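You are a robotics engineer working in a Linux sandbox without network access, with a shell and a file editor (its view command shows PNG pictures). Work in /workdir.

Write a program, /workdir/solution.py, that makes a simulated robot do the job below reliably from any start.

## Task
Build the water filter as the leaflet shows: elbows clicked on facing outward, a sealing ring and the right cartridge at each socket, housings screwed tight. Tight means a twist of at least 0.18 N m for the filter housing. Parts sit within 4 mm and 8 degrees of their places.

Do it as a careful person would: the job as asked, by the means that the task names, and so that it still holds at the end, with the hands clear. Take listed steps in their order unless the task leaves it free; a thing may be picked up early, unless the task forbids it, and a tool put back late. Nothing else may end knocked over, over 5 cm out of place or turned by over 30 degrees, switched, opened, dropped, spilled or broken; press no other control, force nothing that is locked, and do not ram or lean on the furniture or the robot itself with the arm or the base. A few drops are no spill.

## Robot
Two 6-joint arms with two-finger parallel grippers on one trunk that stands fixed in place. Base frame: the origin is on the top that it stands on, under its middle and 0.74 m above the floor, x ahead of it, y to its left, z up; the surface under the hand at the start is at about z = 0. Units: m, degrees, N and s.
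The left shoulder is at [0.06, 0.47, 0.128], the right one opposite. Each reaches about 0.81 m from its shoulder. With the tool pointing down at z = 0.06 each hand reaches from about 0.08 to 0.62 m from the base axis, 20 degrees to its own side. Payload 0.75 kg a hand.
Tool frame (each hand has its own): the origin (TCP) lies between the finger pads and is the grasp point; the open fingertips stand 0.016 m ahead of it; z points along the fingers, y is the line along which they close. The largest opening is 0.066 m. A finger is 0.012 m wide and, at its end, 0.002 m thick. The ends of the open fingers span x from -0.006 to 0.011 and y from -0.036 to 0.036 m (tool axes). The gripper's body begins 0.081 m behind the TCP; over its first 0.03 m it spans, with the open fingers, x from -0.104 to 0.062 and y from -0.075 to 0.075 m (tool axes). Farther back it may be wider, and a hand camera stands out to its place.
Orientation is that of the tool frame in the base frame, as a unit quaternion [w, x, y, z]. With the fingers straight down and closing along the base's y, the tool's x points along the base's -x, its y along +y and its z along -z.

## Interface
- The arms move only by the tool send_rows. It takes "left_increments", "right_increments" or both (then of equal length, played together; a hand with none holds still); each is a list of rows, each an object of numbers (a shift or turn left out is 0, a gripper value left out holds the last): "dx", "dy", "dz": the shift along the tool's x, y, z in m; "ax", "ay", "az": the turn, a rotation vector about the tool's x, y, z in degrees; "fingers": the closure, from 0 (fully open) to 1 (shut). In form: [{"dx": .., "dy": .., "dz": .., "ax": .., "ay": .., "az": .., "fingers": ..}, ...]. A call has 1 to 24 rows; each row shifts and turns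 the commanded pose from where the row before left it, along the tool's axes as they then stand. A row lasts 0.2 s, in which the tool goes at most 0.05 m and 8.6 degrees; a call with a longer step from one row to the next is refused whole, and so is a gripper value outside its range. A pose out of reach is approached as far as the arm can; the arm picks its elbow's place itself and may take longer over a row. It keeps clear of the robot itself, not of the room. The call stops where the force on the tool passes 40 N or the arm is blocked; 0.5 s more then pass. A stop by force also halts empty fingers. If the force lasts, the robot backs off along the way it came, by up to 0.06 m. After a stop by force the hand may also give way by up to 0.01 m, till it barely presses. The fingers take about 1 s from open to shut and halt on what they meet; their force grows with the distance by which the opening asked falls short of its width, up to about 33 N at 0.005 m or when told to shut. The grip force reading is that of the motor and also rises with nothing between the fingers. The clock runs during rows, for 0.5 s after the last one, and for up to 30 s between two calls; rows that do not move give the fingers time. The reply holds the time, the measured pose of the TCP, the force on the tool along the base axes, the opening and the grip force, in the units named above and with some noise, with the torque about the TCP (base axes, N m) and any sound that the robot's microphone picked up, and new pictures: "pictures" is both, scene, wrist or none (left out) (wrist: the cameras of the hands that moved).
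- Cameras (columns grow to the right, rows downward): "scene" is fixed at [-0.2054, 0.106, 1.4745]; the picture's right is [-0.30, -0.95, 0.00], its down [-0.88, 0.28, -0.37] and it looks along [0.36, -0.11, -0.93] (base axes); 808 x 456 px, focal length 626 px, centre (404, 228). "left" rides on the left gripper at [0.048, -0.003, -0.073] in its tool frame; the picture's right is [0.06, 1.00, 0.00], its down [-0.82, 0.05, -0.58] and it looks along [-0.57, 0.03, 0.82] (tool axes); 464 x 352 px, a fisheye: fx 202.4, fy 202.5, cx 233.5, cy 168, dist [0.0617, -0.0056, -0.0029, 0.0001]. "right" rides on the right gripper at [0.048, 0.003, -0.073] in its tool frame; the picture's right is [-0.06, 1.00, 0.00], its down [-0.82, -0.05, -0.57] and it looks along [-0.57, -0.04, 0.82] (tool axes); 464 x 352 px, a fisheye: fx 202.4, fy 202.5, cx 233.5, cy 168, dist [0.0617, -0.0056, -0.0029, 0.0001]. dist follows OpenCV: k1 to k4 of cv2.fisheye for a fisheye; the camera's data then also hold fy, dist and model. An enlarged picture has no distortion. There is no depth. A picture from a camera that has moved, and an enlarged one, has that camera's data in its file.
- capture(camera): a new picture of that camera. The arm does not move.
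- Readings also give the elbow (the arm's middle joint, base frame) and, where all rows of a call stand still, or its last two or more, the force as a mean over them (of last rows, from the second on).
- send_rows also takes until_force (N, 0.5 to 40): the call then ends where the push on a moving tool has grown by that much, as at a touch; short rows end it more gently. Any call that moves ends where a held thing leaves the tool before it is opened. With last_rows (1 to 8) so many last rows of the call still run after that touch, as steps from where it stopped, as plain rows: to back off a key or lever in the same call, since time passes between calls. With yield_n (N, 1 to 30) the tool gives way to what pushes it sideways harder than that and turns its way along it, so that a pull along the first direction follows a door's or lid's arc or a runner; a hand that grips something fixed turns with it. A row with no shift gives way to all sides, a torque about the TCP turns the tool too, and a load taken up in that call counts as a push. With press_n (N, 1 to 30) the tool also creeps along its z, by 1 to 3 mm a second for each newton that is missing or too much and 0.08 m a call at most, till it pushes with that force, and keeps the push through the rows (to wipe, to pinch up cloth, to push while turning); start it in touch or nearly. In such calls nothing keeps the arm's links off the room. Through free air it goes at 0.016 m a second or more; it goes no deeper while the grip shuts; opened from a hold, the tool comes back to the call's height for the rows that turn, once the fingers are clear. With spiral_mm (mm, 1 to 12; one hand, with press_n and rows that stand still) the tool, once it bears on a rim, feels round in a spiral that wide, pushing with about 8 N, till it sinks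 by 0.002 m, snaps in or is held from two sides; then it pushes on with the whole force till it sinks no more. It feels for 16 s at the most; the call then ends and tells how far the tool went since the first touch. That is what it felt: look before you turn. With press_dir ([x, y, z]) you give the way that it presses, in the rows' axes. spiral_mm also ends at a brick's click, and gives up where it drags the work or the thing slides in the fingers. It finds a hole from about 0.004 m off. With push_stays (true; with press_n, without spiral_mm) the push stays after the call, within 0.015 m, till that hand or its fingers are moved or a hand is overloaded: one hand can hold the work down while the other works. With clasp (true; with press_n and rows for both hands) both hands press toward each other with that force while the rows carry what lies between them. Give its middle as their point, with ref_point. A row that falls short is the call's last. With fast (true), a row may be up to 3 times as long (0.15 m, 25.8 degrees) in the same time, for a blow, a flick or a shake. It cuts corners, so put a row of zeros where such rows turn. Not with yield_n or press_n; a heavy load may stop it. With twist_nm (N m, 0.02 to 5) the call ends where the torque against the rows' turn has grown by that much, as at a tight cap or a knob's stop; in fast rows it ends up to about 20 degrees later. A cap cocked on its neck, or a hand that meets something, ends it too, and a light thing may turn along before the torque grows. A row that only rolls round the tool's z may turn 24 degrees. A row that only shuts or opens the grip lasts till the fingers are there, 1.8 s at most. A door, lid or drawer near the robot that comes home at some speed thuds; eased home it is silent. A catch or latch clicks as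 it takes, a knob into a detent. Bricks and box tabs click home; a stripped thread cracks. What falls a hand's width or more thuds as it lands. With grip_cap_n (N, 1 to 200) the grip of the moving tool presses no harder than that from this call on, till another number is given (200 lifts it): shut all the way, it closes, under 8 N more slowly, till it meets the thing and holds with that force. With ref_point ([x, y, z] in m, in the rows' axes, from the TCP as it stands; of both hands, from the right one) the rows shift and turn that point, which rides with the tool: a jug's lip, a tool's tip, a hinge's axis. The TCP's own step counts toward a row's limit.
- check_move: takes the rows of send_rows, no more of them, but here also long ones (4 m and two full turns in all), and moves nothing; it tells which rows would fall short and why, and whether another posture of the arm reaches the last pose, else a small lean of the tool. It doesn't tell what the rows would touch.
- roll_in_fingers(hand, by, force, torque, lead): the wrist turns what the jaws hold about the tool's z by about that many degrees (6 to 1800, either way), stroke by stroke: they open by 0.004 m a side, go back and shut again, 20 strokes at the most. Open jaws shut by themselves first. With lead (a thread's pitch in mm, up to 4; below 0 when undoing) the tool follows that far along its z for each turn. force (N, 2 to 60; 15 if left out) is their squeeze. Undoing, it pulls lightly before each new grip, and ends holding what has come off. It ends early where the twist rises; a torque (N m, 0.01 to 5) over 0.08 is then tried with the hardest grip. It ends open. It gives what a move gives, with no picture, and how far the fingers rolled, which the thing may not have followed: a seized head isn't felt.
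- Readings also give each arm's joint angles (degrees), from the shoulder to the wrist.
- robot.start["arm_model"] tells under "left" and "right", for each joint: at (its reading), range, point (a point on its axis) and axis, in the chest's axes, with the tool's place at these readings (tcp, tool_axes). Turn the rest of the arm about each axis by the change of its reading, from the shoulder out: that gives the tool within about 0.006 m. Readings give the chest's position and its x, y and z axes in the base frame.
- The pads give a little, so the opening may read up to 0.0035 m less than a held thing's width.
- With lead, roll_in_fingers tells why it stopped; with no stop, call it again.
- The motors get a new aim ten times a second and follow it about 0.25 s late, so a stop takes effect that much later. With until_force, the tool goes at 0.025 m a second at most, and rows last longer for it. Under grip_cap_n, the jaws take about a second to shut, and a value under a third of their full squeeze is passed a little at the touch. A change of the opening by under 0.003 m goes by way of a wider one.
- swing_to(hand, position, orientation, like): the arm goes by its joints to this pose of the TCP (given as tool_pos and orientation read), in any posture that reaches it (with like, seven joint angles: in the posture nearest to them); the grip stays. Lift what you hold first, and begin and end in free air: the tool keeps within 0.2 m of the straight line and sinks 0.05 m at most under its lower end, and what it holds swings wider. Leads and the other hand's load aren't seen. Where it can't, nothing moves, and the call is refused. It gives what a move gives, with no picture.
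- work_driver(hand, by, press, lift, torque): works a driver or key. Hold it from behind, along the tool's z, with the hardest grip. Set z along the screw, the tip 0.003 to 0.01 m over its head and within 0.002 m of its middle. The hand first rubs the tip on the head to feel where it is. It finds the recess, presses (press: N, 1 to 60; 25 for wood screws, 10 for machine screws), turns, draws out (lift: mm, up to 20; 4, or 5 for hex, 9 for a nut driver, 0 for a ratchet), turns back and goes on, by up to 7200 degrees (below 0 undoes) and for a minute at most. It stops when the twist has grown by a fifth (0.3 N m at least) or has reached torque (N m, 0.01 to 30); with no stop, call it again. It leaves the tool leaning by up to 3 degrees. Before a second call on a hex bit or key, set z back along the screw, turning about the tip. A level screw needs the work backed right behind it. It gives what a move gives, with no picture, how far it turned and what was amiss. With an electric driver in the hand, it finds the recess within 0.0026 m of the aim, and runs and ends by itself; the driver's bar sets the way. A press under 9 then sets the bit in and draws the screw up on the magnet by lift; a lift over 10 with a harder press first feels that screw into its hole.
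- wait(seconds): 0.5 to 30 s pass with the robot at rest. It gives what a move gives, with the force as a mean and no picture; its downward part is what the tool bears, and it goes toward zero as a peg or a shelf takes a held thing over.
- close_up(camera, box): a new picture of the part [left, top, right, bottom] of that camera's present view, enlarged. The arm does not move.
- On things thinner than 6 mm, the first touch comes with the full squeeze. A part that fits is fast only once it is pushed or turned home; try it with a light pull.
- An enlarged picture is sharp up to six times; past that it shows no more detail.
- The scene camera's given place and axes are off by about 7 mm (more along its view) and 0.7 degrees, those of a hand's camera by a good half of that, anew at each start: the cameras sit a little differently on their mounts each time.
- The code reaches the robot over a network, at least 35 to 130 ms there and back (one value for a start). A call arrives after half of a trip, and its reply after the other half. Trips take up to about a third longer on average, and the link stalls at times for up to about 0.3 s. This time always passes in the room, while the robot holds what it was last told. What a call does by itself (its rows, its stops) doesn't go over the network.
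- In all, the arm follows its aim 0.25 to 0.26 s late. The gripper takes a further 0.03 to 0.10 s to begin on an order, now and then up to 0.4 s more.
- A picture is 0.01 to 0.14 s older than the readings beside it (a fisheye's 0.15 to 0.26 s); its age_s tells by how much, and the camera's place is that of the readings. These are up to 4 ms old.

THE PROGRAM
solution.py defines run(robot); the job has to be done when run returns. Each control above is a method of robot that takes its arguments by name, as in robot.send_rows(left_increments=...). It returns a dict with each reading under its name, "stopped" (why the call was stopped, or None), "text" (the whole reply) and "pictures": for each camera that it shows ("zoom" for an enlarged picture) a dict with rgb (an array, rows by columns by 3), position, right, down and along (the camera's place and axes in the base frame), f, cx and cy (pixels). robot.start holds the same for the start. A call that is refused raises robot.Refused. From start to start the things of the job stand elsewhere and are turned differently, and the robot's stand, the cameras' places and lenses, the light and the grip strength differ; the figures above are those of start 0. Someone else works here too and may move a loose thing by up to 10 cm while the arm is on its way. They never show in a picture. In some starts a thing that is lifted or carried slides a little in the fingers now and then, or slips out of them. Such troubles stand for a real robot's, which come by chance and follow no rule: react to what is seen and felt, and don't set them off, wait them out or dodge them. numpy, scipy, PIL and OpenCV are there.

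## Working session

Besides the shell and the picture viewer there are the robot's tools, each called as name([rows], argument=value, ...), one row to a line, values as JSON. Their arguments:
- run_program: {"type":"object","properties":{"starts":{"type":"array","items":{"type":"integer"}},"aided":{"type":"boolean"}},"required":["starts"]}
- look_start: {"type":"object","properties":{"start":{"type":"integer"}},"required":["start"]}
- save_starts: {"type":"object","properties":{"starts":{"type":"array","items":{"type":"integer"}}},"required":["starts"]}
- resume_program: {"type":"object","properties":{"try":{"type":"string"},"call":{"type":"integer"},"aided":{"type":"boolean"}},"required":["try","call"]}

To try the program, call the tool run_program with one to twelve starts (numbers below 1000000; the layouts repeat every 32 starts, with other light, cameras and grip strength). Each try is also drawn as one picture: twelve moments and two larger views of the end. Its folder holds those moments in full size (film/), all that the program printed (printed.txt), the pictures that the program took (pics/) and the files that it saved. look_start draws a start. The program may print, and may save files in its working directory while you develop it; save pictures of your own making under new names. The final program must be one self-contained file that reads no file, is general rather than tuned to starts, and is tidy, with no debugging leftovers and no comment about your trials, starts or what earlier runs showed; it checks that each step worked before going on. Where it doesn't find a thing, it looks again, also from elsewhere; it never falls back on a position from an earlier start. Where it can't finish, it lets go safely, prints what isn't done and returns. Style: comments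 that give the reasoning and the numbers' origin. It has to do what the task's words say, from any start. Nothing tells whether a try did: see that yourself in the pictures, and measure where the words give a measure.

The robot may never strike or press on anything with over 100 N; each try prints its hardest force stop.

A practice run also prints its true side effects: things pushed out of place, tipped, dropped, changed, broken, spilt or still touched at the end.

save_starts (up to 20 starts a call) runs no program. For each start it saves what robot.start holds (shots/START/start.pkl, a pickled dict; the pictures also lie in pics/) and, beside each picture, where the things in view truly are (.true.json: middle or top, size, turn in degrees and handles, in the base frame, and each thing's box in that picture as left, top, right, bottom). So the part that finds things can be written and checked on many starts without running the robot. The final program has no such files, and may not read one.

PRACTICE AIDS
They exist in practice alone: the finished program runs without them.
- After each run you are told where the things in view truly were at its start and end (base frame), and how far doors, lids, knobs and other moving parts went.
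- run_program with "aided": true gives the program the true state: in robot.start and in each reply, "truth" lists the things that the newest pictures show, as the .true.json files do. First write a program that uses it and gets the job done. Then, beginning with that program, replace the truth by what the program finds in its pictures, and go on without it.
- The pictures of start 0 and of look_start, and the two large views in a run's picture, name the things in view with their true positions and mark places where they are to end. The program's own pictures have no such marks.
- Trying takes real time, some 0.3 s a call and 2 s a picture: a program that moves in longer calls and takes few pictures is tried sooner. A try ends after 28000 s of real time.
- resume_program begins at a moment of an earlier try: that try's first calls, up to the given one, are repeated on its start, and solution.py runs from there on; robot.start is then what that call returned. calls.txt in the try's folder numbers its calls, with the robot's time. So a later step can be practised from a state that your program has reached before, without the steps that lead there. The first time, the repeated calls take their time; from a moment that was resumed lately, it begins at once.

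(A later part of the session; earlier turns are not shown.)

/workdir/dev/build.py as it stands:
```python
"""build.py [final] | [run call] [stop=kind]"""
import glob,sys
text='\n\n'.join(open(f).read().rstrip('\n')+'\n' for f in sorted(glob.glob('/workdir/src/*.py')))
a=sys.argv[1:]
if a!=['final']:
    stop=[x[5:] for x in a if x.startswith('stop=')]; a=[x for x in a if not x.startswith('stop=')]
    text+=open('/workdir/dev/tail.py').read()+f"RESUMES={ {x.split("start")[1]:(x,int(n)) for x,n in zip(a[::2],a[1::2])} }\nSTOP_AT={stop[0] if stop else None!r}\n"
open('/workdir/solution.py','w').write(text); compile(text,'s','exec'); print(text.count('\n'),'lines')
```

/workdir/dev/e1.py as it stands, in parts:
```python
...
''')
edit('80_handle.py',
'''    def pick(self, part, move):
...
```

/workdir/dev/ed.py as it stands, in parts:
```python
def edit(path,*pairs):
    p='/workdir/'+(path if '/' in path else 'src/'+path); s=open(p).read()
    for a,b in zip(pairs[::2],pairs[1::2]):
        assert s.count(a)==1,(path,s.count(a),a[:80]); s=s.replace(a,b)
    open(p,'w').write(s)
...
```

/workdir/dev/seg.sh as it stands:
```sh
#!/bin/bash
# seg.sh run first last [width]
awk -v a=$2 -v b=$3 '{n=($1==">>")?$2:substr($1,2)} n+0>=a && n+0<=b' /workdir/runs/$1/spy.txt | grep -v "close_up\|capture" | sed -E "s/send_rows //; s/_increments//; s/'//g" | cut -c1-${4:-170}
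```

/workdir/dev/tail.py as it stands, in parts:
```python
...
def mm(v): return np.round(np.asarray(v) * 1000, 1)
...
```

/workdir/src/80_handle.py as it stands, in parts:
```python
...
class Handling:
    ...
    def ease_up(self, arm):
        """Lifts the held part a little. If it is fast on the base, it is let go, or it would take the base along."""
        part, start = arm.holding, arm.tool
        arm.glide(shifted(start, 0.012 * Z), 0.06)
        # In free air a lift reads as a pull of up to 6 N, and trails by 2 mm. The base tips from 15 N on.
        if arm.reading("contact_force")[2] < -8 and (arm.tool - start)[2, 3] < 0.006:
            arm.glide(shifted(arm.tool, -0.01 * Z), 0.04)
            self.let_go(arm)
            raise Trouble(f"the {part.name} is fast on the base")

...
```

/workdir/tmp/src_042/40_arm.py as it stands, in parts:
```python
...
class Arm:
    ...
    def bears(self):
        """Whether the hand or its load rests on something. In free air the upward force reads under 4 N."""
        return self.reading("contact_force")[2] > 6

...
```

```bash
cd /workdir/dev; ./seg.sh 044_start90 165 262 190 | grep -v " board "
```

```text
#165 t=283.1 {right: 17} [0.2408, -0.4119, 0.2923] F[1.8, -0.1, 2.9] M[0.02, -0.02, 0.01] w=0.0437 
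#166 t=286.3 {left: 13} [0.224, 0.2197, 0.1906] F[0.1, 1.5, 0.4] M[0.09, 0.03, 0.02] w=0.0662 
>> 167 around sea 0.97/1.0 [-0.7 -0.9  0. ] sed 0.96/1.0 [ 0.3 -1.6  0. ] mem 1.00/0.1 [1.1 1.5 0. ]
>> 167 PLAN sealing ring [231.  222.4  23. ] tilt 1 cost 3.1 left lean 1 grip 0 [ 3.  0. 14.]  1s
#168 t=288.0 {left: 2, grip_cap_n: 200} [0.2242, 0.2194, 0.1906] F[-0.7, 0.4, -0.2] M[0.1, 0.03, 0.0] w=0.0662 
#169 t=289.8 {left: 6} [0.2228, 0.2146, 0.0876] F[0.4, 0.0, 1.6] M[0.07, 0.07, -0.02] w=0.0662 
>> 170 see True sup 1.00 n164 [ 1.7 -3.2  2.1]mm [ 0.5 -0.1  0. ]deg
#171 t=291.9 {left: 6} [0.2248, 0.2153, 0.0622] F[0.8, -1.3, 2.3] M[0.06, 0.08, 0.01] w=0.0662 
#172 t=292.8 {left: 2} [0.2243, 0.2166, 0.0584] F[2.1, -0.3, 1.3] M[0.1, 0.05, -0.02] w=0.0662 
#173 t=293.8 {left: 2} [0.2237, 0.2157, 0.0568] F[-0.5, 1.2, 0.9] M[0.14, 0.03, 0.0] w=0.0662 
>> 174 see True sup 1.00 n164 [ 0.5 -0.6  0.3]mm [-0.  0. -0.]deg
#175 t=295.4 {left: 5} [0.2243, 0.2133, 0.0394] F[0.9, -1.3, 2.1] M[0.09, 0.05, 0.0] w=0.0662 
#176 t=296.6 {left: 3} [0.2235, 0.2155, 0.033] F[-0.3, -0.2, 2.2] M[0.04, 0.08, 0.0] w=0.0662 
#177 t=298.3 {left: 2, grip_cap_n: 200} [0.2241, 0.2161, 0.0325] F[0.5, -1.0, 6.6] M[0.09, -0.08, 0.01] w=0.0556 
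#178 t=299.8 {left: 5} [0.2234, 0.2171, 0.0444] F[0.0, 1.0, -2.6] M[-0.09, -0.03, 0.02] w=0.0556 
>> 178 eased 11.9 -2.6
#179 t=301.6 {left: 6} [0.2235, 0.2143, 0.0732] F[1.0, 0.2, -3.9] M[-0.06, -0.06, -0.05] w=0.0546 
>> 180 held True sup 1.00 n143 tool-in-part [ 3.1 -0.5  0.3] [-0.9  0.5  0. ] w 0.0546 foot [-165.8  262.6   33.9]mm [  -1.    -0.1 -107.6]deg
#181 t=305.0 {left: 10} [0.3465, 0.0067, 0.122] F[4.8, -7.1, 0.8] M[0.03, -0.01, -0.01] w=0.0 heard: thud | stopped in row 10 (left hand): the held thing left the tool; the commanded pose is
>> 181 TROUBLE the sealing ring has slipped out of the fingers
>> 181 RECOVER
#182 t=306.8 {left: 2, grip_cap_n: 200} [0.3462, 0.0074, 0.1229] F[5.2, -6.5, 2.5] M[0.06, 0.07, 0.0] w=0.0661 
#183 t=307.7 {left: 2, grip_cap_n: 200} [0.3462, 0.0074, 0.1231] F[3.8, -6.8, 1.3] M[0.07, 0.07, 0.05] w=0.0661 
#184 t=308.9 {right: 2, grip_cap_n: 200} [0.2395, -0.4123, 0.2908] F[-0.9, 0.6, -0.9] M[0.02, -0.02, -0.01] w=0.0657 
#185 t=309.8 {right: 2, grip_cap_n: 200} [0.2395, -0.4123, 0.2908] F[-0.3, -1.0, -0.7] M[0.01, -0.05, -0.01] w=0.0657 
#186 t=314.0 {left: 18} [0.2511, 0.404, 0.2998] F[1.6, -0.3, 3.0] M[0.0, 0.12, -0.02] w=0.0661 
#187 t=316.8 {left: 11} [0.2642, 0.3974, 0.345] F[0.8, 0.5, -1.5] M[-0.06, 0.01, -0.04] w=0.0661 
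#189 t=319.4 {left: 10} [0.2376, 0.3339, 0.3647] F[-0.5, -0.5, -1.8] M[-0.05, -0.1, 0.02] w=0.0661 
#191 t=322.1 {left: 10} [0.2035, 0.1543, 0.2649] F[-1.1, 3.8, -2.6] M[-0.05, -0.07, 0.02] w=0.0661 
#193 t=326.1 {left: 17} [0.2035, 0.1763, 0.2916] F[2.4, -3.8, 1.8] M[0.0, -0.02, -0.02] w=0.0661 
#195 t=328.3 {left: 8} [0.3696, 0.1557, 0.2755] F[-3.1, 3.8, -2.6] M[0.05, 0.08, -0.03] w=0.0661 
#197 t=333.8 {left: 24} [0.3279, 0.4034, 0.2624] F[2.8, -1.6, 0.8] M[0.02, 0.05, 0.04] w=0.0661 
#199 t=335.8 {left: 7} [0.3897, 0.5387, 0.2722] F[-3.2, -0.5, -2.4] M[-0.04, 0.05, 0.0] w=0.0661 
#201 t=338.7 {left: 11} [0.2577, 0.4429, 0.2913] F[2.4, -0.4, 1.6] M[0.02, -0.07, 0.04] w=0.0661 
#203 t=340.7 {left: 7} [0.2546, 0.3995, 0.2963] F[2.7, 0.0, 1.7] M[0.0, 0.14, 0.0] w=0.0661 
#204 t=342.5 {right: 6} [0.1622, -0.4686, 0.3422] F[-0.1, 0.5, -2.1] M[0.04, -0.07, 0.04] w=0.0657 
#206 t=344.9 {right: 9} [0.2674, -0.3226, 0.3491] F[-1.0, -1.8, -3.6] M[-0.04, 0.02, -0.02] w=0.0657 
#208 t=347.7 {right: 11} [0.206, -0.1658, 0.2745] F[-1.0, -4.6, -2.4] M[0.12, 0.05, 0.01] w=0.0657 
#210 t=350.6 {right: 11} [0.341, -0.14, 0.2885] F[-3.2, -2.6, -2.3] M[-0.11, 0.01, 0.01] w=0.0657 
#212 t=352.4 {right: 6} [0.4108, -0.2192, 0.2914] F[-4.8, -2.1, -4.6] M[0.06, -0.1, -0.02] w=0.0657 
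#214 t=357.9 {right: 24} [0.3828, -0.3676, 0.2866] F[3.3, 0.5, 1.5] M[0.09, -0.02, 0.01] w=0.0657 
#215 t=359.8 {right: 7} [0.3677, -0.3967, 0.2821] F[3.0, 1.3, 1.8] M[0.04, -0.03, 0.02] w=0.0657 
#217 t=362.6 {right: 11} [0.4366, -0.5369, 0.286] F[-4.8, 0.3, -2.5] M[-0.08, -0.03, 0.05] w=0.0657 
#219 t=365.7 {right: 12} [0.2231, -0.5064, 0.2902] F[2.6, 0.6, 2.1] M[-0.01, 0.12, 0.01] w=0.0657 
#221 t=368.0 {right: 8} [0.2409, -0.4117, 0.2926] F[1.1, 0.1, 2.1] M[0.0, 0.09, 0.01] w=0.0657 
>> 221 likely [ 404.1 -236.8   12.6] 0.81 [ 402.6 -236.8   11.7]
>> 221 likely [ 420.5 -402.3   12.4] 0.68 [ 421.2 -402.8   11.3]
>> 221 likely [ 434.8 -496.8   -1.3] 0.8 [ 433.  -497.4    0.2]
>> 221 SURVEY known 0 15s missing [] leaflet True [True, True] base [282.3 -35.8] 17.8
>> 221 STEP sealing ring t=368.0 real=539 cpu=75
>> 221 PLAN sealing ring [296.4 374.9  22.1] tilt 0 cost 3.2 left lean 0 grip 0 [ 3.  0. 14.]  1s
#222 t=387.5 {left: 13} [0.2923, 0.3633, 0.1901] F[0.7, 0.8, 1.4] M[0.0, 0.05, -0.02] w=0.0661 
>> 223 around sea 1.00/1.0 [ 0.6 -0.2  0.1] sed 0.87/0.5 [ 0.9 -2.2  0. ] mem 1.00/1.0 [ 1.4 -0.7 -0.1]
#224 t=388.8 {left: 2, grip_cap_n: 200} [0.2922, 0.3634, 0.1899] F[-0.2, 0.3, 1.9] M[0.02, 0.02, 0.03] w=0.0661 
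#225 t=390.6 {left: 6} [0.2897, 0.3656, 0.0824] F[0.0, -0.7, 1.5] M[0.0, 0.09, -0.01] w=0.0661 
>> 226 see True sup 1.00 n164 [ 3.6 -1.4  3.8]mm [-0.1  0.2 -0. ]deg
#227 t=392.7 {left: 6} [0.2927, 0.3647, 0.0645] F[1.5, -0.2, 1.0] M[0.06, 0.07, -0.04] w=0.0661 
#228 t=393.9 {left: 3} [0.2915, 0.364, 0.0571] F[0.4, -1.0, 0.8] M[0.06, 0.08, 0.02] w=0.0661 
#229 t=394.8 {left: 2} [0.291, 0.3649, 0.0569] F[-1.7, 0.9, -0.7] M[-0.06, -0.12, 0.02] w=0.0661 
#230 t=395.8 {left: 2} [0.2927, 0.366, 0.0577] F[-2.6, 0.6, 0.5] M[-0.01, 0.04, 0.01] w=0.0661 
#231 t=396.8 {left: 2} [0.2923, 0.3632, 0.0581] F[2.2, 0.5, -0.9] M[0.0, -0.01, 0.06] w=0.0661 
#232 t=397.7 {left: 2} [0.2934, 0.365, 0.0585] F[1.6, -0.3, -0.9] M[0.06, -0.04, -0.02] w=0.0661 
>> 233 see True sup 1.00 n164 [ 1.  -0.6  0.4]mm [-0.  -0.1  0. ]deg
#234 t=399.6 {left: 6} [0.295, 0.3637, 0.039] F[0.6, 0.1, 2.3] M[0.06, 0.1, -0.01] w=0.0661 
#235 t=400.7 {left: 3} [0.2925, 0.3659, 0.0333] F[0.8, 0.1, 2.2] M[0.02, 0.13, 0.02] w=0.0661 
#236 t=402.4 {left: 2, grip_cap_n: 200} [0.2926, 0.3659, 0.0326] F[-0.3, 0.4, 6.1] M[0.07, -0.01, -0.02] w=0.0553 
#237 t=404.0 {left: 5} [0.2918, 0.3659, 0.0437] F[0.4, 1.5, -2.7] M[-0.03, -0.13, -0.05] w=0.0553 
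>> 237 eased 11.1 -2.7
#238 t=405.7 {left: 6} [0.2926, 0.3636, 0.0748] F[1.6, -0.8, -0.1] M[0.06, 0.05, -0.02] w=0.0553 
>> 239 held True sup 0.99 n142 tool-in-part [ 1.1 -0.8  2.5] [-4.7 -2.4 -0. ] w 0.0553 foot [-98.8 418.2  39. ]mm [  -2.8    4.9 -107.6]deg
#240 t=411.1 {left: 20} [0.3504, 0.0035, 0.1255] F[-4.4, 7.2, -1.4] M[-0.11, 0.0, 0.03] w=0.0516 
>> 241 base sup 1.00 n142 [-1.   1.1 -0.7]mm [ 0.1  0.  -0.1]deg local [-0.4  0.6 -0.7]mm [ 0.1  0.  -0. ]deg
>> 243 held False sup 0.53 n70 x10 tool-in-part [0. 0. 0.] [0. 0. 0.] w 0.0516 foot [-41.   57.3  83.8]mm [1.3 0.3 0.1]deg
>> 243 TROUBLE the sealing ring was not seen in the hand
>> 243 RECOVER
#244 t=418.2 {left: 19} [0.5272, 0.4395, 0.0471] F[0.4, 0.2, 1.4] M[0.0, 0.1, -0.02] w=0.0514 
>> 246 held False sup 0.51 n72 x10 tool-in-part [0. 0. 0.] [0. 0. 0.] w 0.0514 foot [131.5 496.    6.1]mm [  -1.5   -1.6 -107.5]deg
#247 t=422.0 {left: 4} [0.5276, 0.4385, 0.0262] F[1.6, 0.6, 1.4] M[-0.07, 0.14, 0.01] w=0.0514 
>> 249 held False sup 0.52 n73 x10 tool-in-part [0. 0. 0.] [0. 0. 0.] w 0.0514 foot [132.6 495.1 -14.3]mm [   0.4    0.3 -108.1]deg
#250 t=425.9 {left: 4} [0.5256, 0.4404, 0.0205] F[2.1, 0.1, 1.2] M[0.05, 0.08, -0.02] w=0.0514 
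#251 t=427.1 {left: 3} [0.525, 0.44, 0.0192] F[-4.3, 1.6, 8.3] M[0.08, 0.38, -0.04] w=0.0514 
>> 251 lower 6 (2) [-1.5 -0.5  8. ]mm [-0.1  0.1  0.2]deg F [-4.3  1.6  8.3]
#252 t=428.8 {left: 6, press_n: 2} [0.5247, 0.4401, 0.0194] F[-0.9, -0.1, 0.9] M[0.03, -0.07, 0.01] w=0.0514 
#253 t=430.0 {left: 2, grip_cap_n: 200} [0.5241, 0.4395, 0.0198] F[-4.3, 0.8, 1.7] M[-0.02, -0.14, 0.02] w=0.0656 
#254 t=431.5 {left: 5} [0.5239, 0.4401, 0.0418] F[0.1, 0.7, -2.3] M[-0.01, -0.11, 0.02] w=0.0656 
#255 t=433.3 {left: 6} [0.5201, 0.4404, 0.0747] F[0.4, -0.1, -2.4] M[0.0, -0.07, -0.03] w=0.0656 
>> 256 see True sup 1.00 n164 [-3.7 -1.2 -0.4]mm [-0.5  0.1  0. ]deg
#257 t=434.6 {left: 2, grip_cap_n: 200} [0.5206, 0.4399, 0.0751] F[1.6, -0.3, -2.1] M[0.0, -0.07, 0.01] w=0.0656 
#258 t=435.6 {right: 2, grip_cap_n: 200} [0.2402, -0.4119, 0.2911] F[1.2, -0.2, 0.6] M[-0.03, -0.02, 0.04] w=0.0657 
#259 t=436.5 {right: 2, grip_cap_n: 200} [0.2402, -0.4119, 0.2911] F[0.1, -0.7, -0.6] M[0.01, -0.01, 0.0] w=0.0657 
#260 t=440.7 {left: 18} [0.2539, 0.3995, 0.2957] F[2.5, 0.2, 1.4] M[-0.05, -0.06, -0.01] w=0.0656 
#261 t=442.9 {left: 8} [0.283, 0.3941, 0.3726] F[-1.2, 0.6, -2.8] M[-0.06, -0.12, 0.0] w=0.0656 
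```

```bash
cd /workdir/dev; cat > e5.py <<'E'
from ed import edit
edit('80_handle.py', '''        # In free air a lift reads as a pull of up to 6 N, and trails by 2 mm. The base tips from 15 N on.
''', '''        # In free air this reads as a pull of up to 6 N. Held back it makes 19 N, which the base's weight just bears.
''')
E
python3 e5.py; cd ../src; cat 10_geometry.py 50_room.py; sed -n 1,120p 30_shapes.py
```

```text
# ---------------------------------------------------------------------------
# Geometry: poses are 4x4 matrices, angles are degrees, lengths are metres.
# ---------------------------------------------------------------------------

X, Y, Z = np.eye(3)


def unit(v):
    v = np.asarray(v, float)
    return v / (np.sqrt((v * v).sum(-1, keepdims=True)) + 1e-12)


def cross(a, b):
    """As np.cross, which is several times slower on small arrays."""
    return a[..., [1, 2, 0]] * b[..., [2, 0, 1]] - a[..., [2, 0, 1]] * b[..., [1, 2, 0]]


def rx(degrees):
    c, s = math.cos(math.radians(degrees)), math.sin(math.radians(degrees))
    return np.array([[1, 0, 0], [0, c, -s], [0, s, c]])


def ry(degrees):
    c, s = math.cos(math.radians(degrees)), math.sin(math.radians(degrees))
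    return np.array([[c, 0, s], [0, 1, 0], [-s, 0, c]])


def rz(degrees):
    c, s = math.cos(math.radians(degrees)), math.sin(math.radians(degrees))
    return np.array([[c, -s, 0], [s, c, 0], [0, 0, 1]])


def pose(position=(0, 0, 0), axes=None):
    T = np.eye(4)
    T[:3, 3] = position
    if axes is not None:
        T[:3, :3] = axes
    return T


def inv(T):
    return pose(-T[:3, :3].T @ T[:3, 3], T[:3, :3].T)


def apply(T, points):
    return np.asarray(points) @ T[:3, :3].T + T[:3, 3]


def shifted(T, by):
    return pose(T[:3, 3] + by, T[:3, :3])


def turned(T, point, degrees):
    """T turned about the vertical through a point."""
    return pose(point, rz(degrees)) @ pose(-point) @ T


def backed(tool, by):
    return tool @ pose((0, 0, -by))


def nudge(T, step):
    """T moved by a shift and a rotation vector (rad) given in its own axes."""
    return T @ pose(step[:3], Rotation.from_rotvec(step[3:]).as_matrix())


def difference(A, B):
    """The step for which nudge(A, step) is B."""
    D = inv(A) @ B
    return np.r_[D[:3, 3], Rotation.from_matrix(D[:3, :3]).as_rotvec()]


def gap(A, B):
    """Distance and angle between two poses."""
    step = difference(A, B)
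    return np.linalg.norm(step[:3]), math.degrees(np.linalg.norm(step[3:]))


def is_near(A, B, distance, degrees):
    return bool(np.all(np.less(gap(A, B), (distance, degrees))))


def angle(a, b):
    return math.degrees(math.acos(np.clip(unit(a) @ unit(b), -1, 1)))


def heading(v):
    return math.degrees(math.atan2(v[1], v[0]))


def frame(z):
    """Axes with the given z, their x as near to the base frame's x as may be."""
    z = unit(z)
    y = unit(cross(z, X if abs(z[0]) < 0.999 else Y))
    return np.array([cross(y, z), y, z]).T


def circle(radius, z=0.0, centre=(0, 0), n=48):
    t = np.linspace(0, 2 * np.pi, n, endpoint=False)
    return np.c_[centre[0] + radius * np.cos(t), centre[1] + radius * np.sin(t), np.full(n, z)]


def lathe(*profile, centre=(0, 0), n=48):
    """Corner points of a convex solid turned about z, from (radius, z) pairs."""
    return np.vstack([circle(r, z, centre, n) for r, z in profile])


def box(x, y, z):
    return np.array(list(itertools.product(x, y, z)), float)


def grid(x, y, z):
    """Evenly spaced points, from (first, last, count) along each axis."""
    return box(*(np.linspace(*axis) for axis in (x, y, z)))
# ---------------------------------------------------------------------------
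# What is in the way, and paths round it.
# ---------------------------------------------------------------------------

# The table top that the robot is bolted to; walls rise from its far and right edges.
TABLE_X, TABLE_Y = (-0.05, 0.74), (-0.645, 0.55)
# No part is taller than a housing on a board or on its socket.
TALLEST = 0.17
# Kept from all things on the way: the soft arm cuts corners by about half of it.
MARGIN = 0.02


def balls(points, radius):
    return np.c_[points, np.broadcast_to(radius, len(points))]


# The hand behind its fingers as balls (x, y, z, radius) in the tool frame, each with some
# 6 mm to spare: the rail, the fisheye, the bracket opposite it, and the wrist.
HAND_BALLS = np.vstack([
    balls(grid((-0.024, 0.012, 3), (-0.064, 0.064, 8), (-0.09, -0.09, 1)), 0.021),
    balls(grid((0.03, 0.051, 2), (0, 0, 1), (-0.079, -0.079, 1)), 0.02),
    balls(grid((-0.098, -0.098, 1), (-0.014, 0.014, 3), (-0.11, -0.098, 2)), 0.021),
    balls(grid((-0.075, -0.05, 2), (-0.012, 0.012, 2), (-0.118, -0.118, 1)), 0.025),
    balls(grid((-0.005, -0.005, 1), (0, 0, 1), (-0.2, -0.125, 4)), 0.046)])


def finger_balls(width):
    """The fingers, which have next to nothing to spare at their tips and more farther back."""
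    rows = []
    for z, x_low, x_high, inner, outer, radius in (
            (0.0155, 0.0, 0.0075, 0.001, 0.001, 0.001), (0.008, -0.002, 0.009, 0.0015, 0.003, 0.0015),
            (0.0, -0.004, 0.01, 0.0025, 0.006, 0.0025), (-0.01, -0.006, 0.011, 0.004, 0.009, 0.004),
            (-0.022, -0.01, 0.014, 0.006, 0.014, 0.006), (-0.04, -0.02, 0.021, 0.009, 0.022, 0.009),
            (-0.06, -0.016, 0.018, 0.013, 0.02, 0.012)):
        y = width / 2 + np.array([inner, outer])
        rows.append(balls(box(np.linspace(x_low, x_high, 3), np.r_[y, -y], (z,)), radius))
    return np.vstack(rows)


OPEN_FINGERS = finger_balls(OPEN)


class Block:
    """A box, or with one half size less a cylinder about z, centred on its pose."""

    def __init__(self, T, *half):
        self.into, self.centre, self.half = inv(T), T[:3, 3], np.array(half)
        self.reach = np.linalg.norm(half)

    def distance(self, points):
        p = apply(self.into, points)
        if len(self.half) == 2:
            p = np.stack([np.hypot(p[..., 0], p[..., 1]), p[..., 2]], -1)
        beyond = np.abs(p) - self.half
        return np.linalg.norm(np.maximum(beyond, 0), axis=-1) + np.minimum(beyond.max(-1), 0)


def rod(a, b, radius):
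    return Block(pose((a + b) / 2, frame(b - a)), radius, np.linalg.norm(b - a) / 2 + radius / 2)


def blocks_at(T, cylinders):
    return [Block(T @ middle, radius, half) for middle, radius, half in cylinders]


def base_blocks(T):
    blocks = [Block(T @ pose((0, 0, SLAB[2] / 2)), *SLAB / 2)]
    blocks += [Block(T @ pose((*c, SOCKET_TOP / 2)), SOCKET_RADIUS, SOCKET_TOP / 2) for c in SOCKETS]
    return blocks + [Block(T @ pose((*c, STEM_TOP / 2)), STEM_RADIUS, STEM_TOP / 2) for c in STEMS]


def leaflet_block(T):
    lean = frame(LEAFLET_TOP)
    middle = LEAFLET_TOP / 2 + 0.045 * lean[:, 1]
    return Block(T @ pose(middle, lean), LEAFLET_HALF_WIDTH + 0.005, 0.05, np.linalg.norm(LEAFLET_TOP) / 2 + 0.005)


def segment_distance(points, a, b):
    along = b - a
    share = np.clip(((points - a) * along).sum(-1, keepdims=True) / (along * along).sum(-1, keepdims=True), 0, 1)
    return np.linalg.norm(points - a - share * along, axis=-1)


class Space:
    """The room as one arm meets it, with its fingers at a given opening and perhaps more that rides on the hand."""

    def __init__(self, arm, blocks, width, *more_balls):
        self.arm, self.blocks = arm, blocks
        self.balls = np.vstack([finger_balls(width), HAND_BALLS, *more_balls])

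    def clearance(self, q):
        """Least gap to anything, for each set of joint angles (n, 6); -1 outside the joints' ranges."""
        q = np.atleast_2d(q)
        result, valid = np.full(len(q), -1.0), np.flatnonzero(in_range(q))
        for first in range(0, len(valid), 200):
            some = valid[first:first + 200]
            result[some] = self._clearance(q[some])
        return result

    def _clearance(self, q):
        shoulder = self.arm.origin
        elbow, wrist, tool, _ = links(q, shoulder)
        hand = np.einsum("nij,kj->nki", tool[:, :3, :3], self.balls[:, :3]) + tool[:, None, :3, 3]
        limb = elbow[:, None] + np.linspace(0, 1, 7)[:, None] * (wrist - elbow)[:, None]
        points = np.concatenate([hand, limb], 1)
        radii = np.r_[self.balls[:, 3], 0.075, 0.07, 0.05, 0.05, 0.05, 0.05, 0.05]
        walls = np.minimum(TABLE_X[1] - points[..., 0], points[..., 1] - TABLE_Y[0])
        least = (np.minimum(points[..., 2], walls - 0.01) - radii).min(1)
        for block in self.blocks:
            near = np.linalg.norm(points - block.centre, axis=-1) - radii < block.reach + 0.04
            which, ball = np.nonzero(near)
            np.minimum.at(least, which, block.distance(points[near]) - radii[ball])
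        # The hand against its own arm; the balls next to the wrist belong there.
        far = np.linalg.norm(self.balls[:, :3] + HAND * Z, axis=1) > 0.085
        for a, b, radius in ((shoulder, elbow[:, None], 0.04), (elbow[:, None], wrist[:, None], 0.016)):
            least = np.minimum(least, (segment_distance(hand[:, far], a, b) - radius - self.balls[far, 3]).min(1))
        # By check_move, the robot keeps the fingers, taken as wide open, up to 0.136 m from the arm's foot.
        foot = np.einsum("nji,nj->ni", tool[:, :3, :3], shoulder * [1, 1, 0] - tool[:, :3, 3])
        stand = np.linalg.norm(foot[:, None] - OPEN_FINGERS[:, :3], axis=-1) - OPEN_FINGERS[:, 3] - 0.138
        return np.minimum(np.minimum(least, stand.min(1)), 0.04)

    def clearance_at(self, tools):
        return self.clearance(self.arm.joints_for(tools))

    def passable(self, a, b, margin):
        """Whether the straight joint path keeps the margin, bar what its two ends themselves lack."""
        path = np.linspace(a, b, 2 + int(np.abs(b - a).max() / 1.5))
        gaps = self._clearance(path)
        way = np.r_[0, np.cumsum(np.linalg.norm(np.diff(links(path, self.arm.origin)[2][:, :3, 3], axis=0), axis=1))]
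        needed = np.minimum(margin, np.minimum(gaps[0] + 0.15 * way, gaps[-1] + 0.15 * (way[-1] - way)) - 0.002)
        return bool(np.all(gaps >= needed))

    def ways_out(self, q):
        """Free postures with the hand raised or drawn back from this one."""
        tool = links(q, self.arm.origin)[2]
        inward = unit((self.arm.origin - tool[:3, 3]) * [1, 1, 0])
        moves = [up * Z + back * inward for up in (0.03, 0.07, 0.12, 0.18, 0.25) for back in (-0.03, 0, 0.05, 0.12)]
        raised = self.arm.joints_for([shifted(tool, move) for move in moves] + [backed(tool, 0.04), backed(tool, 0.09)])
        # Tipping the whole arm back at the shoulder raises the hand in any posture.
        tipped = [q - [0, a, b, 0, -c, 0] for a, b, c in ((12, 0, 6), (25, 0, 15), (35, -10, 20), (25, 20, 35))]
        options = np.vstack([raised, np.clip(tipped, LOWEST, HIGHEST)])
        return options[(self.clearance(options) > MARGIN) & (np.abs(options - q).max(1) < 100)]

    def route(self, goal):
        """Corners of a short free joint path to the goal: by way of raised postures, or else of any free ones."""
        ends, random = np.array([self.arm.joints, goal]), np.random.default_rng(0)
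        high = np.array([[share * ends[0, 0] + (1 - share) * ends[1, 0], shoulder, 75, 0, wrist, end[5]]
                         for share in (0, 0.5, 1) for shoulder, wrist in ((-30, 115), (-10, 80)) for end in ends])
        stops = np.vstack([ends, *map(self.ways_out, ends), high[self.clearance(high) > MARGIN]])
        for margin in (MARGIN, MARGIN, 0.6 * MARGIN):
            path = self.way_through(stops, margin)
            if path is not None:
                return path
            # Half of them are strewn round the two ends, where room is scarcest.
            strewn = ends[0] + np.clip(random.uniform(-0.5, 1.5, (300, 1)), 0, 1) * (ends[1] - ends[0])
            strewn += random.normal(size=(300, 6)) * [12, 12, 20, 15, 15, 40]
            stops = np.vstack([stops, strewn[self.clearance(strewn) > 1.2 * MARGIN][:50]])
        raise NoWay(f"the {self.arm.side} arm finds no free path")

    def way_through(self, stops, margin):
        """The shortest free path from the first of these postures to the second, or None."""
        # Joints count by how far they move the hand; each corner costs a little as well.
        lengths = np.linalg.norm((stops[:, None] - stops) * [1, 1, 0.7, 0.3, 0.4, 0.2], axis=-1) + 3
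        if self.arm.holding is None:
            # Things may have been moved since they were seen, so an empty hand would rather cross above them all.
            places = links(stops, self.arm.origin)[2][:, :3, 3]
            low = np.maximum(TALLEST + 0.04 - places[:, 2], 0)
            lengths += 1500 * (low[:, None] + low) * np.linalg.norm((places[:, None] - places)[..., :2], axis=-1)
        checked = set()
        while True:
            path = shortest_path(lengths)
            if path is None:
                return None
            for leg in zip(path, path[1:]):
                if leg not in checked and not self.passable(*stops[list(leg)], margin):
                    lengths[leg] = np.inf
                    break
                checked.add(leg)
            else:
                return stops[path[1:]]


def shortest_path(lengths):
    """The stops of the shortest way from stop 0 to stop 1, or None."""
    _, before = dijkstra(lengths, indices=0, return_predecessors=True)
    path = [1]
    while before[path[0]] >= 0:
        path.insert(0, int(before[path[0]]))
    return path if path[0] == 0 else None
# ---------------------------------------------------------------------------
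# Shapes. Sizes were measured in enlarged pictures of the parts and the hand.
# A part's own frame has its origin in the middle of its foot, and z up.
# ---------------------------------------------------------------------------

# The base: x runs from IN to OUT, and the labels lie on the -y side.
SLAB = np.array([0.27, 0.13, 0.030])
SOCKETS = [np.array([x, 0.02]) for x in (-0.0855, 0.0, 0.0855)]
SOCKET_TOP, SOCKET_RADIUS, SOCKET_BORE, SPIGOT_TOP = 0.0485, 0.023, 0.0178, 0.054
STEMS = [np.array([x, -0.0455]) for x in (-0.1075, 0.1075)]
STEM_TOP, STEM_RADIUS = 0.044, 0.0042
LABEL_Y, LABEL_HALF = -0.02, (0.028, 0.006)

BOARD = np.array([0.25, 0.25, 0.012])
# On one board two ribs carry the rings: their top, how far off the middle they run, and their half extent.
RIB_TOP, RIBS_OUT, RIBS_HALF = 0.020, 0.07, (0.017, 0.119)

# The leaflet leans back from its lower edge, which is its frame's x axis.
LEAFLET_HALF_WIDTH, LEAFLET_TOP = 0.21, np.array([0.0, 0.146, 0.265])

OPEN = 0.066
# The middle of the fingers' gripping faces lies this far along the tool's x, their tips along its z.
PAD_X, TIP = 0.003, 0.0165


def rounded_slab(size, r=0.002):
    x, y, z = size / [2, 2, 1]
    cuts = ((0, r, r), (r, 0, r), (r, r, 0), (0.3 * r, r, 0.3 * r), (r, 0.3 * r, 0.3 * r))
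    return np.vstack([box((a - x, x - a), (b - y, y - b), (c, z - c)) for a, b, c in cuts])


BOARD_SOLID = rounded_slab(BOARD)
# The base's sides mirror the wood, so it is its top face that stands out, up to the middle of its rounded edges.
SLAB_FACE = box((-0.1332, 0.1332), (-0.064, 0.064), (0.028,))
SOCKET_SOLIDS = [lathe((SOCKET_RADIUS, SLAB[2]), (SOCKET_RADIUS, SOCKET_TOP), centre=c, n=16) for c in SOCKETS]


def base_outline(eye):
    edges = Edges(eye)
    edges.silhouette(SLAB_FACE, PALE_ON_WOOD, 0.006, SOCKET_SOLIDS)
    for centre in SOCKETS:
        edges.silhouette(circle(SOCKET_BORE, SOCKET_TOP, centre), DARK_INSIDE, 0.003)
    # The first label is white on white; the other two are dark.
    for x, _ in SOCKETS[1:]:
        label = box(x + LABEL_HALF[0] * np.array([-1, 1]), LABEL_Y + LABEL_HALF[1] * np.array([-1, 1]), (SLAB[2],))
        edges.silhouette(label, DARK_INSIDE, 0.003, SOCKET_SOLIDS)
    return edges


def board_outline(eye):
    edges = Edges(eye)
    edges.silhouette(BOARD_SOLID, PALE_ON_WOOD, 0.008)
    return edges


LEAFLET_SHEET = np.array([[x, 0, 0] + k * LEAFLET_TOP for x in (-LEAFLET_HALF_WIDTH, LEAFLET_HALF_WIDTH)
                          for k in (0, 1)])


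def leaflet_outline(eye):
    edges = Edges(eye)
    edges.silhouette(LEAFLET_SHEET, PALE_ON_WOOD, 0.008)
    return edges


def finger(width, side):
    """The tapering front part of a finger, in the tool frame."""
    y = side * (width / 2 + np.array([0.0, 0.0013, 0.0032, 0.0227]))
    return np.vstack([box((-0.0009, 0.0084), y[:2], (TIP,)), box((-0.0162, 0.0194), y[2:], (-0.035,))])


def finger_root(width, side):
    y = side * (width / 2 + np.array([0.002, 0.029]))
    return box((-0.026, 0.028), y, (-0.033, -0.07))


def fingers_outline(width):
    def outline(eye):
        edges = Edges(eye)
        for side in (1, -1):
            edges.silhouette(finger(width, side), DARK_INSIDE, 0.001, where=lambda p: p[:, 2] > -0.018)
        return edges
    return outline


def gripper_solids(width):
    """What a hand's camera sees of that hand."""
    rail = box((-0.04, 0.02), (-0.076, 0.076), (-0.07, -0.1))
    return [part(width, side) for part in (finger, finger_root) for side in (1, -1)] + [rail]


def leaning(azimuth, lean, roll=0.0):
    """Tool axes that lean from straight down toward the azimuth, and are then rolled.

    Without roll the fingers close level, and the camera is on the side away from the azimuth."""
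    return rz(azimuth) @ ry(-lean) @ np.diag([-1.0, 1, -1]) @ rz(roll)


def grip(point, azimuth, lean, reach, roll=0):
    """The tool's pose in a part's frame, with the fingertips reaching that far past the point."""
    axes = leaning(azimuth, lean, roll)
    return pose(point - axes @ [PAD_X, 0, TIP - reach], axes)


SPINS = np.array([pose(axes=rz(degrees)) for degrees in range(0, 360, 15)])
LEVELS = (0.0, BOARD[2], SLAB[2])


class Part:
    """A thing to be fitted. pose is None until it has been found."""

    kind = ""
    radius = height = 0.0
    # The fingers come with some 5 mm to spare on each side, as a part may lie close to other things.
    opening = OPEN
    # The turns that leave it looking the same: about its axis, and end over end.
    spins, is_reversible = SPINS, False
    # (how it is tipped, the levels it may rest on, the headings to try) for each way of lying.
    attitudes = []
    # In wide pictures of the table, what it must show of its outline and colour to count as found.
```

```bash
cd /workdir/src; sed -n 60,305p 20_vision.py
```

```text
        return inside & self.free[row * inside, col * inside]

    def blurred(self, sigma):
        if sigma not in self._blurred:
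            self._blurred[sigma] = cv2.GaussianBlur(self.log, (0, 0), sigma)
        return self._blurred[sigma]

    def sample(self, image, pixels):
        at = np.asarray(pixels, np.float32)
        flat = at.reshape(-1, at.shape[-2], 2)
        out = cv2.remap(image, flat[..., 0], flat[..., 1], cv2.INTER_LINEAR, borderMode=cv2.BORDER_REPLICATE)
        return out.reshape(at.shape[:-1] + image.shape[2:])

    def at(self, camera_pose):
        view = copy.copy(self)
        view.pose = camera_pose
        return view

    def slid(self, by):
        return self.at(shifted(self.pose, by))

    def without(self, solids, grow):
        """This view, with the pixels that convex solids (corner points, base frame) cover marked as hidden."""
        view, mask = copy.copy(self), np.zeros(self.free.shape, np.uint8)
        for corners in solids:
            ahead = corners[(corners - self.eye) @ self.pose[:3, 2] > 0.002]
            if len(ahead) > 2:
                rim = self.pixels(along_loop(rim_of(ahead, self.eye, self.pose[:3, 2]), 0.003)[0])
                cv2.fillPoly(mask, [np.rint(np.clip(rim, -5000, 5000)).astype(np.int32)], 1)
        disc = cv2.getStructuringElement(cv2.MORPH_ELLIPSE, (2 * grow + 1,) * 2)
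        view.free = self.free & (cv2.dilate(mask, disc) == 0)
        return view

    def shrunk(self, factor):
        view = copy.copy(self)
        view.size = self.size // factor
        kept = np.s_[:view.size[1] * factor, :view.size[0] * factor]
        view.log = cv2.resize(self.log[kept], tuple(view.size.tolist()), interpolation=cv2.INTER_AREA)
        view.free, view._blurred = self.free[kept][::factor, ::factor], {}
        view.focal, view.centre = self.focal / factor, (self.centre + 0.5) / factor - 0.5
        return view

    def behind(self, screens):
        """This view, with blocks that may stand between the camera and what is sought."""
        view = copy.copy(self)
        view.screens = screens
        return view

    def screened(self, points):
        hidden = np.zeros(len(points), bool)
        if not self.screens:
            return hidden
        centres, reaches = np.array([b.centre for b in self.screens]), np.array([b.reach for b in self.screens])
        passes = segment_distance(centres[:, None], points, self.eye) < reaches[:, None]
        for k in np.flatnonzero(passes.any(1)):
            block, near = self.screens[k], np.flatnonzero(passes[k] & ~hidden)
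            # The line of sight is tried every 4 mm where it passes the block, from just off the point.
            sight = unit(self.eye - points[near])
            ways = ((block.centre - points[near]) * sight).sum(1)[:, None] + np.arange(-block.reach, block.reach, 0.004)
            line = points[near, None] + np.maximum(ways, 0.003)[..., None] * sight[:, None]
            hidden[near] = (block.distance(line) < 0.001).any(1)
        return hidden


def flattened(points, eye, forward):
    v = (points - eye) @ frame(forward)
    return (v[:, :2] / np.maximum(v[:, 2:], 1e-4) * 1000).astype(np.float32)


def rim_of(corners, eye, forward=None):
    """The corners on a convex solid's silhouette, anticlockwise as the eye sees them."""
    forward = corners.mean(0) - eye if forward is None else forward
    return corners[cv2.convexHull(flattened(corners, eye, forward), clockwise=True, returnPoints=False)[:, 0]]


def along_loop(loop, spacing):
    """Evenly spread points on a closed polygon, and its direction at each."""
    sides = np.roll(loop, -1, 0) - loop
    lengths = np.linalg.norm(sides, axis=1)
    ends = np.cumsum(lengths)
    n = max(8, int(ends[-1] / spacing))
    s = (np.arange(n) + 0.5) * ends[-1] / n
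    k = np.searchsorted(ends, s)
    directions = unit(sides[k])
    return loop[k] + directions * (s - ends[k] + lengths[k])[:, None], directions


def covered(points, corners, eye, margin=0.0):
    """Whether points appear within a convex solid's silhouette, by more than margin (rad)."""
    rim = rim_of(corners, eye) - eye
    normals = unit(cross(rim, np.roll(rim, -1, 0)))
    return np.all(unit(points - eye) @ normals.T < -margin, axis=1)


class Edges:
    """Points on a shape's edges, each with the edge's direction and kind.

    The directions run anticlockwise round the inside, as the camera sees it."""

    def __init__(self, eye):
        self.eye = eye
        self.parts = []

    def add(self, points, directions, kind, unless_behind=()):
        keep = np.ones(len(points), bool)
        for solid in unless_behind:
            keep &= ~covered(points, solid, self.eye, -0.002)
        self.parts.append((points[keep], directions[keep], np.tile(kind, (keep.sum(), 1))))

    def silhouette(self, corners, kind, spacing, unless_behind=(), where=None):
        points, directions = along_loop(rim_of(corners, self.eye), spacing)
        keep = slice(None) if where is None else where(points)
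        self.add(points[keep], directions[keep], kind, unless_behind)

    def arrays(self):
        return [np.vstack(column) for column in zip(*self.parts)]


def strength(steps, kinds):
    """How well colour steps (n, k, 3) agree with the kinds (n, 3) of edge expected."""
    signed = np.einsum("nkc,nc->nk", steps, kinds)
    tint = steps - steps.mean(-1, keepdims=True)
    plain = np.sqrt(steps.mean(-1) ** 2 + 2 * (tint ** 2).sum(-1))
    return np.where(kinds.any(1)[:, None], signed, plain)


def visible_edges(view, shape, T):
    columns = shape(apply(inv(T), view.eye)).arrays()
    shown = ~view.screened(apply(T, columns[0]))
    return [column[shown] for column in columns]


def projected(view, edges, T):
    """Edges in a view: pixels, outward normals, kinds, and each pixel's shift per nudge of T."""
    points, directions, kinds = edges
    around = view.pixels(apply(T, points[:, None] + 1e-5 * np.eye(4, 3)))
    pixels, by_shift = around[:, 3], np.swapaxes(around[:, :3] - around[:, 3:], 1, 2) / 1e-5
    tangents = unit(np.einsum("nik,nk->ni", by_shift, directions))
    by_turn = cross(points[:, None, :], by_shift)
    return pixels, tangents[:, ::-1] * [-1, 1], kinds, np.concatenate([by_shift, by_turn], -1)


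def spread(shift, degrees):
    """Covariance of a pose from its standard deviations (one number, or one for each axis)."""
    return np.diag(np.r_[np.broadcast_to(shift, 3), np.radians(np.broadcast_to(degrees, 3))] ** 2)


def spread_about(T, covariance, origin):
    """A covariance that is given about another frame, in the axes of T."""
    A = inv(T) @ origin
    carry = np.kron(np.eye(2), A[:3, :3])
    carry[:3, 3:] = cross(A[:3, 3], A[:3, :3].T).T
    return carry @ covariance @ carry.T


def search(view, shape, T, covariance, tries=3000):
    """The pose within the covariance whose outline meets most edges, by narrowing random trials."""
    random = np.random.default_rng(0)
    for stage in range(4):
        pixels, normals, kinds, shift = projected(view, visible_edges(view, shape, T), T)
        near = np.all((pixels > -0.1 * view.size) & (pixels < 1.1 * view.size), 1)
        if near.sum() < 12:
            break
        pick = random.permutation(np.flatnonzero(near))[:160]
        steps = random.multivariate_normal(np.zeros(6), covariance, tries // (1 + stage))
        steps[0] = 0
        moved = np.einsum("nik,sk->nsi", shift[pick], steps)
        # The wider the trials are strewn, the wider an edge must reach to catch one.
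        reach = int(np.clip(round(np.sqrt((moved ** 2).mean()) / 5), 1, 8))
        at, across, image = pixels[pick, None] + moved, 1.5 * reach * normals[pick, None], view.blurred(reach)
        step = strength(view.sample(image, at + across) - view.sample(image, at - across), kinds[pick])
        score = np.where(view.shows(at), np.clip(step / 0.25, -0.5, 1), 0.15).mean(0)
        best = steps[np.argsort(-score)[:12]]
        T = nudge(T, best[0])
        covariance = 0.5 * np.cov(best.T) + 0.04 * covariance
    return T


class Fit:
    """A fitted pose; support is the share of the visible outline that lies on edges."""

    def __init__(self, T, information, agrees):
        self.pose, self.information = T, information
        self.visible, self.count = len(agrees), int(agrees.sum())
        self.support = self.count / max(self.visible, 1)


def best_first(fits):
    return sorted(fits, key=lambda each: -each.support)


def edge_offsets(view, edges, T, reach):
    """For each visible edge point: its shift per nudge, and the offsets and strengths of steps across it."""
    pixels, normals, kinds, shift = projected(view, edges, T)
    seen = view.shows(pixels + np.array([-2, 0, 2])[:, None, None] * normals).all(0)
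    if not seen.any():
        return np.zeros((0, 6)), np.zeros(0), np.zeros(0, bool)
    pixels, normals, kinds, shift = pixels[seen], normals[seen], kinds[seen], shift[seen]
    offsets = np.arange(-reach - 1.5, reach + 1.6, 0.5)
    line = pixels[:, None] + offsets[:, None] * normals[:, None]
    sideways = normals[:, None, ::-1] * [-1, 1]
    profile = sum(view.sample(view.blurred(0.7), line + k * sideways) for k in (-1.5, 0, 1.5)) / 3
    power = strength(profile[:, 4:] - profile[:, :-4], kinds) * view.shows(line[:, 2:-2], 1)
    left, mid, right = power[:, :-2], power[:, 1:-1], power[:, 2:]
    offsets = offsets[3:-3]
    # Strong edges count alike, so that the nearest wins unless it is much weaker.
    merit = np.where((mid >= left) & (mid > right), np.sqrt(np.clip(mid, 0, 0.4)), 0)
    k = np.argmax(merit * np.exp(-0.5 * (offsets / reach) ** 2), 1)
    n = np.arange(len(k))
    left, mid, right = left[n, k], mid[n, k], right[n, k]
    fine = 0.25 * (left - right) / np.minimum(left - 2 * mid + right, -1e-6)
    found = (merit[n, k] > 0) & (mid > FAINT)
    return np.einsum("ni,nik->nk", normals, shift), offsets[k] + np.clip(fine, -0.25, 0.25), found


def fit(views, shape, T, covariance, expected=None, reaches=(8, 5, 3, 2, 2)):
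    """Pulls a shape's outline onto the nearest edges; the covariance ties it to the expected pose."""
    expected = T if expected is None else expected
    prior = np.linalg.inv(covariance)
    edges = traced_at = None
    for reach in reaches:
        # Which points make up the outline hardly changes until the shape has moved some way.
        if edges is None or not is_near(T, traced_at, 0.003, 3):
            edges, traced_at = [visible_edges(view, shape, T) for view in views], T
        by_view = [edge_offsets(view, its_edges, T, reach) for view, its_edges in zip(views, edges)]
        slopes, offsets, found = map(np.concatenate, zip(*by_view))
        home, step = difference(T, expected), np.zeros(6)
        for width in (reach, 0.7 * reach, 0.5 * reach):
            weights = found / (1 + ((offsets - slopes @ step) / (0.5 * width)) ** 2) ** 2
            # Neighbouring points err together, so each counts as if it were 1.5 pixels off.
            information = (slopes.T * weights) @ slopes / 1.5 ** 2
            step = np.linalg.solve(information + prior, (slopes.T * weights) @ offsets / 1.5 ** 2 + prior @ home)
        T = nudge(T, step)
    # The shapes leave out flutes and pleats of some 0.4 mm, which show from close by.
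    allowed = np.maximum(0.6 * reaches[-1], 0.0004 * np.linalg.norm(slopes[:, :3], axis=1))
    agrees = found & (np.abs(offsets - slopes @ step) < allowed)
    return Fit(T, information, agrees)


def fit_near(view, shape, T, covariance):
    """A fit to one view, which searches first if the shape is too far off to be pulled in."""
    found = fit([view], shape, T, covariance)
    if found.support < 0.9:
        searched = fit([view], shape, search(view, shape, T, covariance), covariance, T)
        found = best_first([found, searched])[0]
    return found
```

```bash
cd /workdir/dev; python3 build.py final; awk 'length>120' ../solution.py; wc -l ../solution.py; tail -n 30 ../solution.py; grep -n -i -E "sabot|spy|open\(|pickle|truth|import " ../solution.py
```

```text
2777 lines
2777 ../solution.py

    def build(self):
        self.persist(self.prepare)
        for parts, seat in self.steps():
            self.persist(self.do, parts, seat)
        # A passing finger may have turned or loosened an elbow since it was fitted.
        for elbow in self.bench.elbows:
            self.persist(self.hands.face_outward, elbow)
        self.is_checked = self.bench.link.clicks >= len(self.bench.elbows)

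    def finish(self):
        for arm in self.bench.arms:
            try:
                self.hands.free_hand(arm)
                self.bench.rest(arm)
            except SETBACKS as setback:
                print(f"The {arm.side} hand could not be cleared: {setback}.")
        undone = [parts[0].name for parts, _ in self.undone()]
        undone += [] if self.is_checked else ["making sure that the elbows are latched and face outward"]
        print(f"Not done: {', '.join(undone)}." if undone else "The filter is built.")


def run(robot):
    job = Job(robot)
    try:
        job.build()
    except Trouble as trouble:
        print(f"Giving up: {trouble}.")
    finally:
        job.finish()
9:import contextlib
10:import copy
11:import itertools
12:import math
13:import re
15:import cv2
16:import numpy as np
17:from scipy.sparse.csgraph import dijkstra
18:from scipy.spatial.transform import Rotation
```

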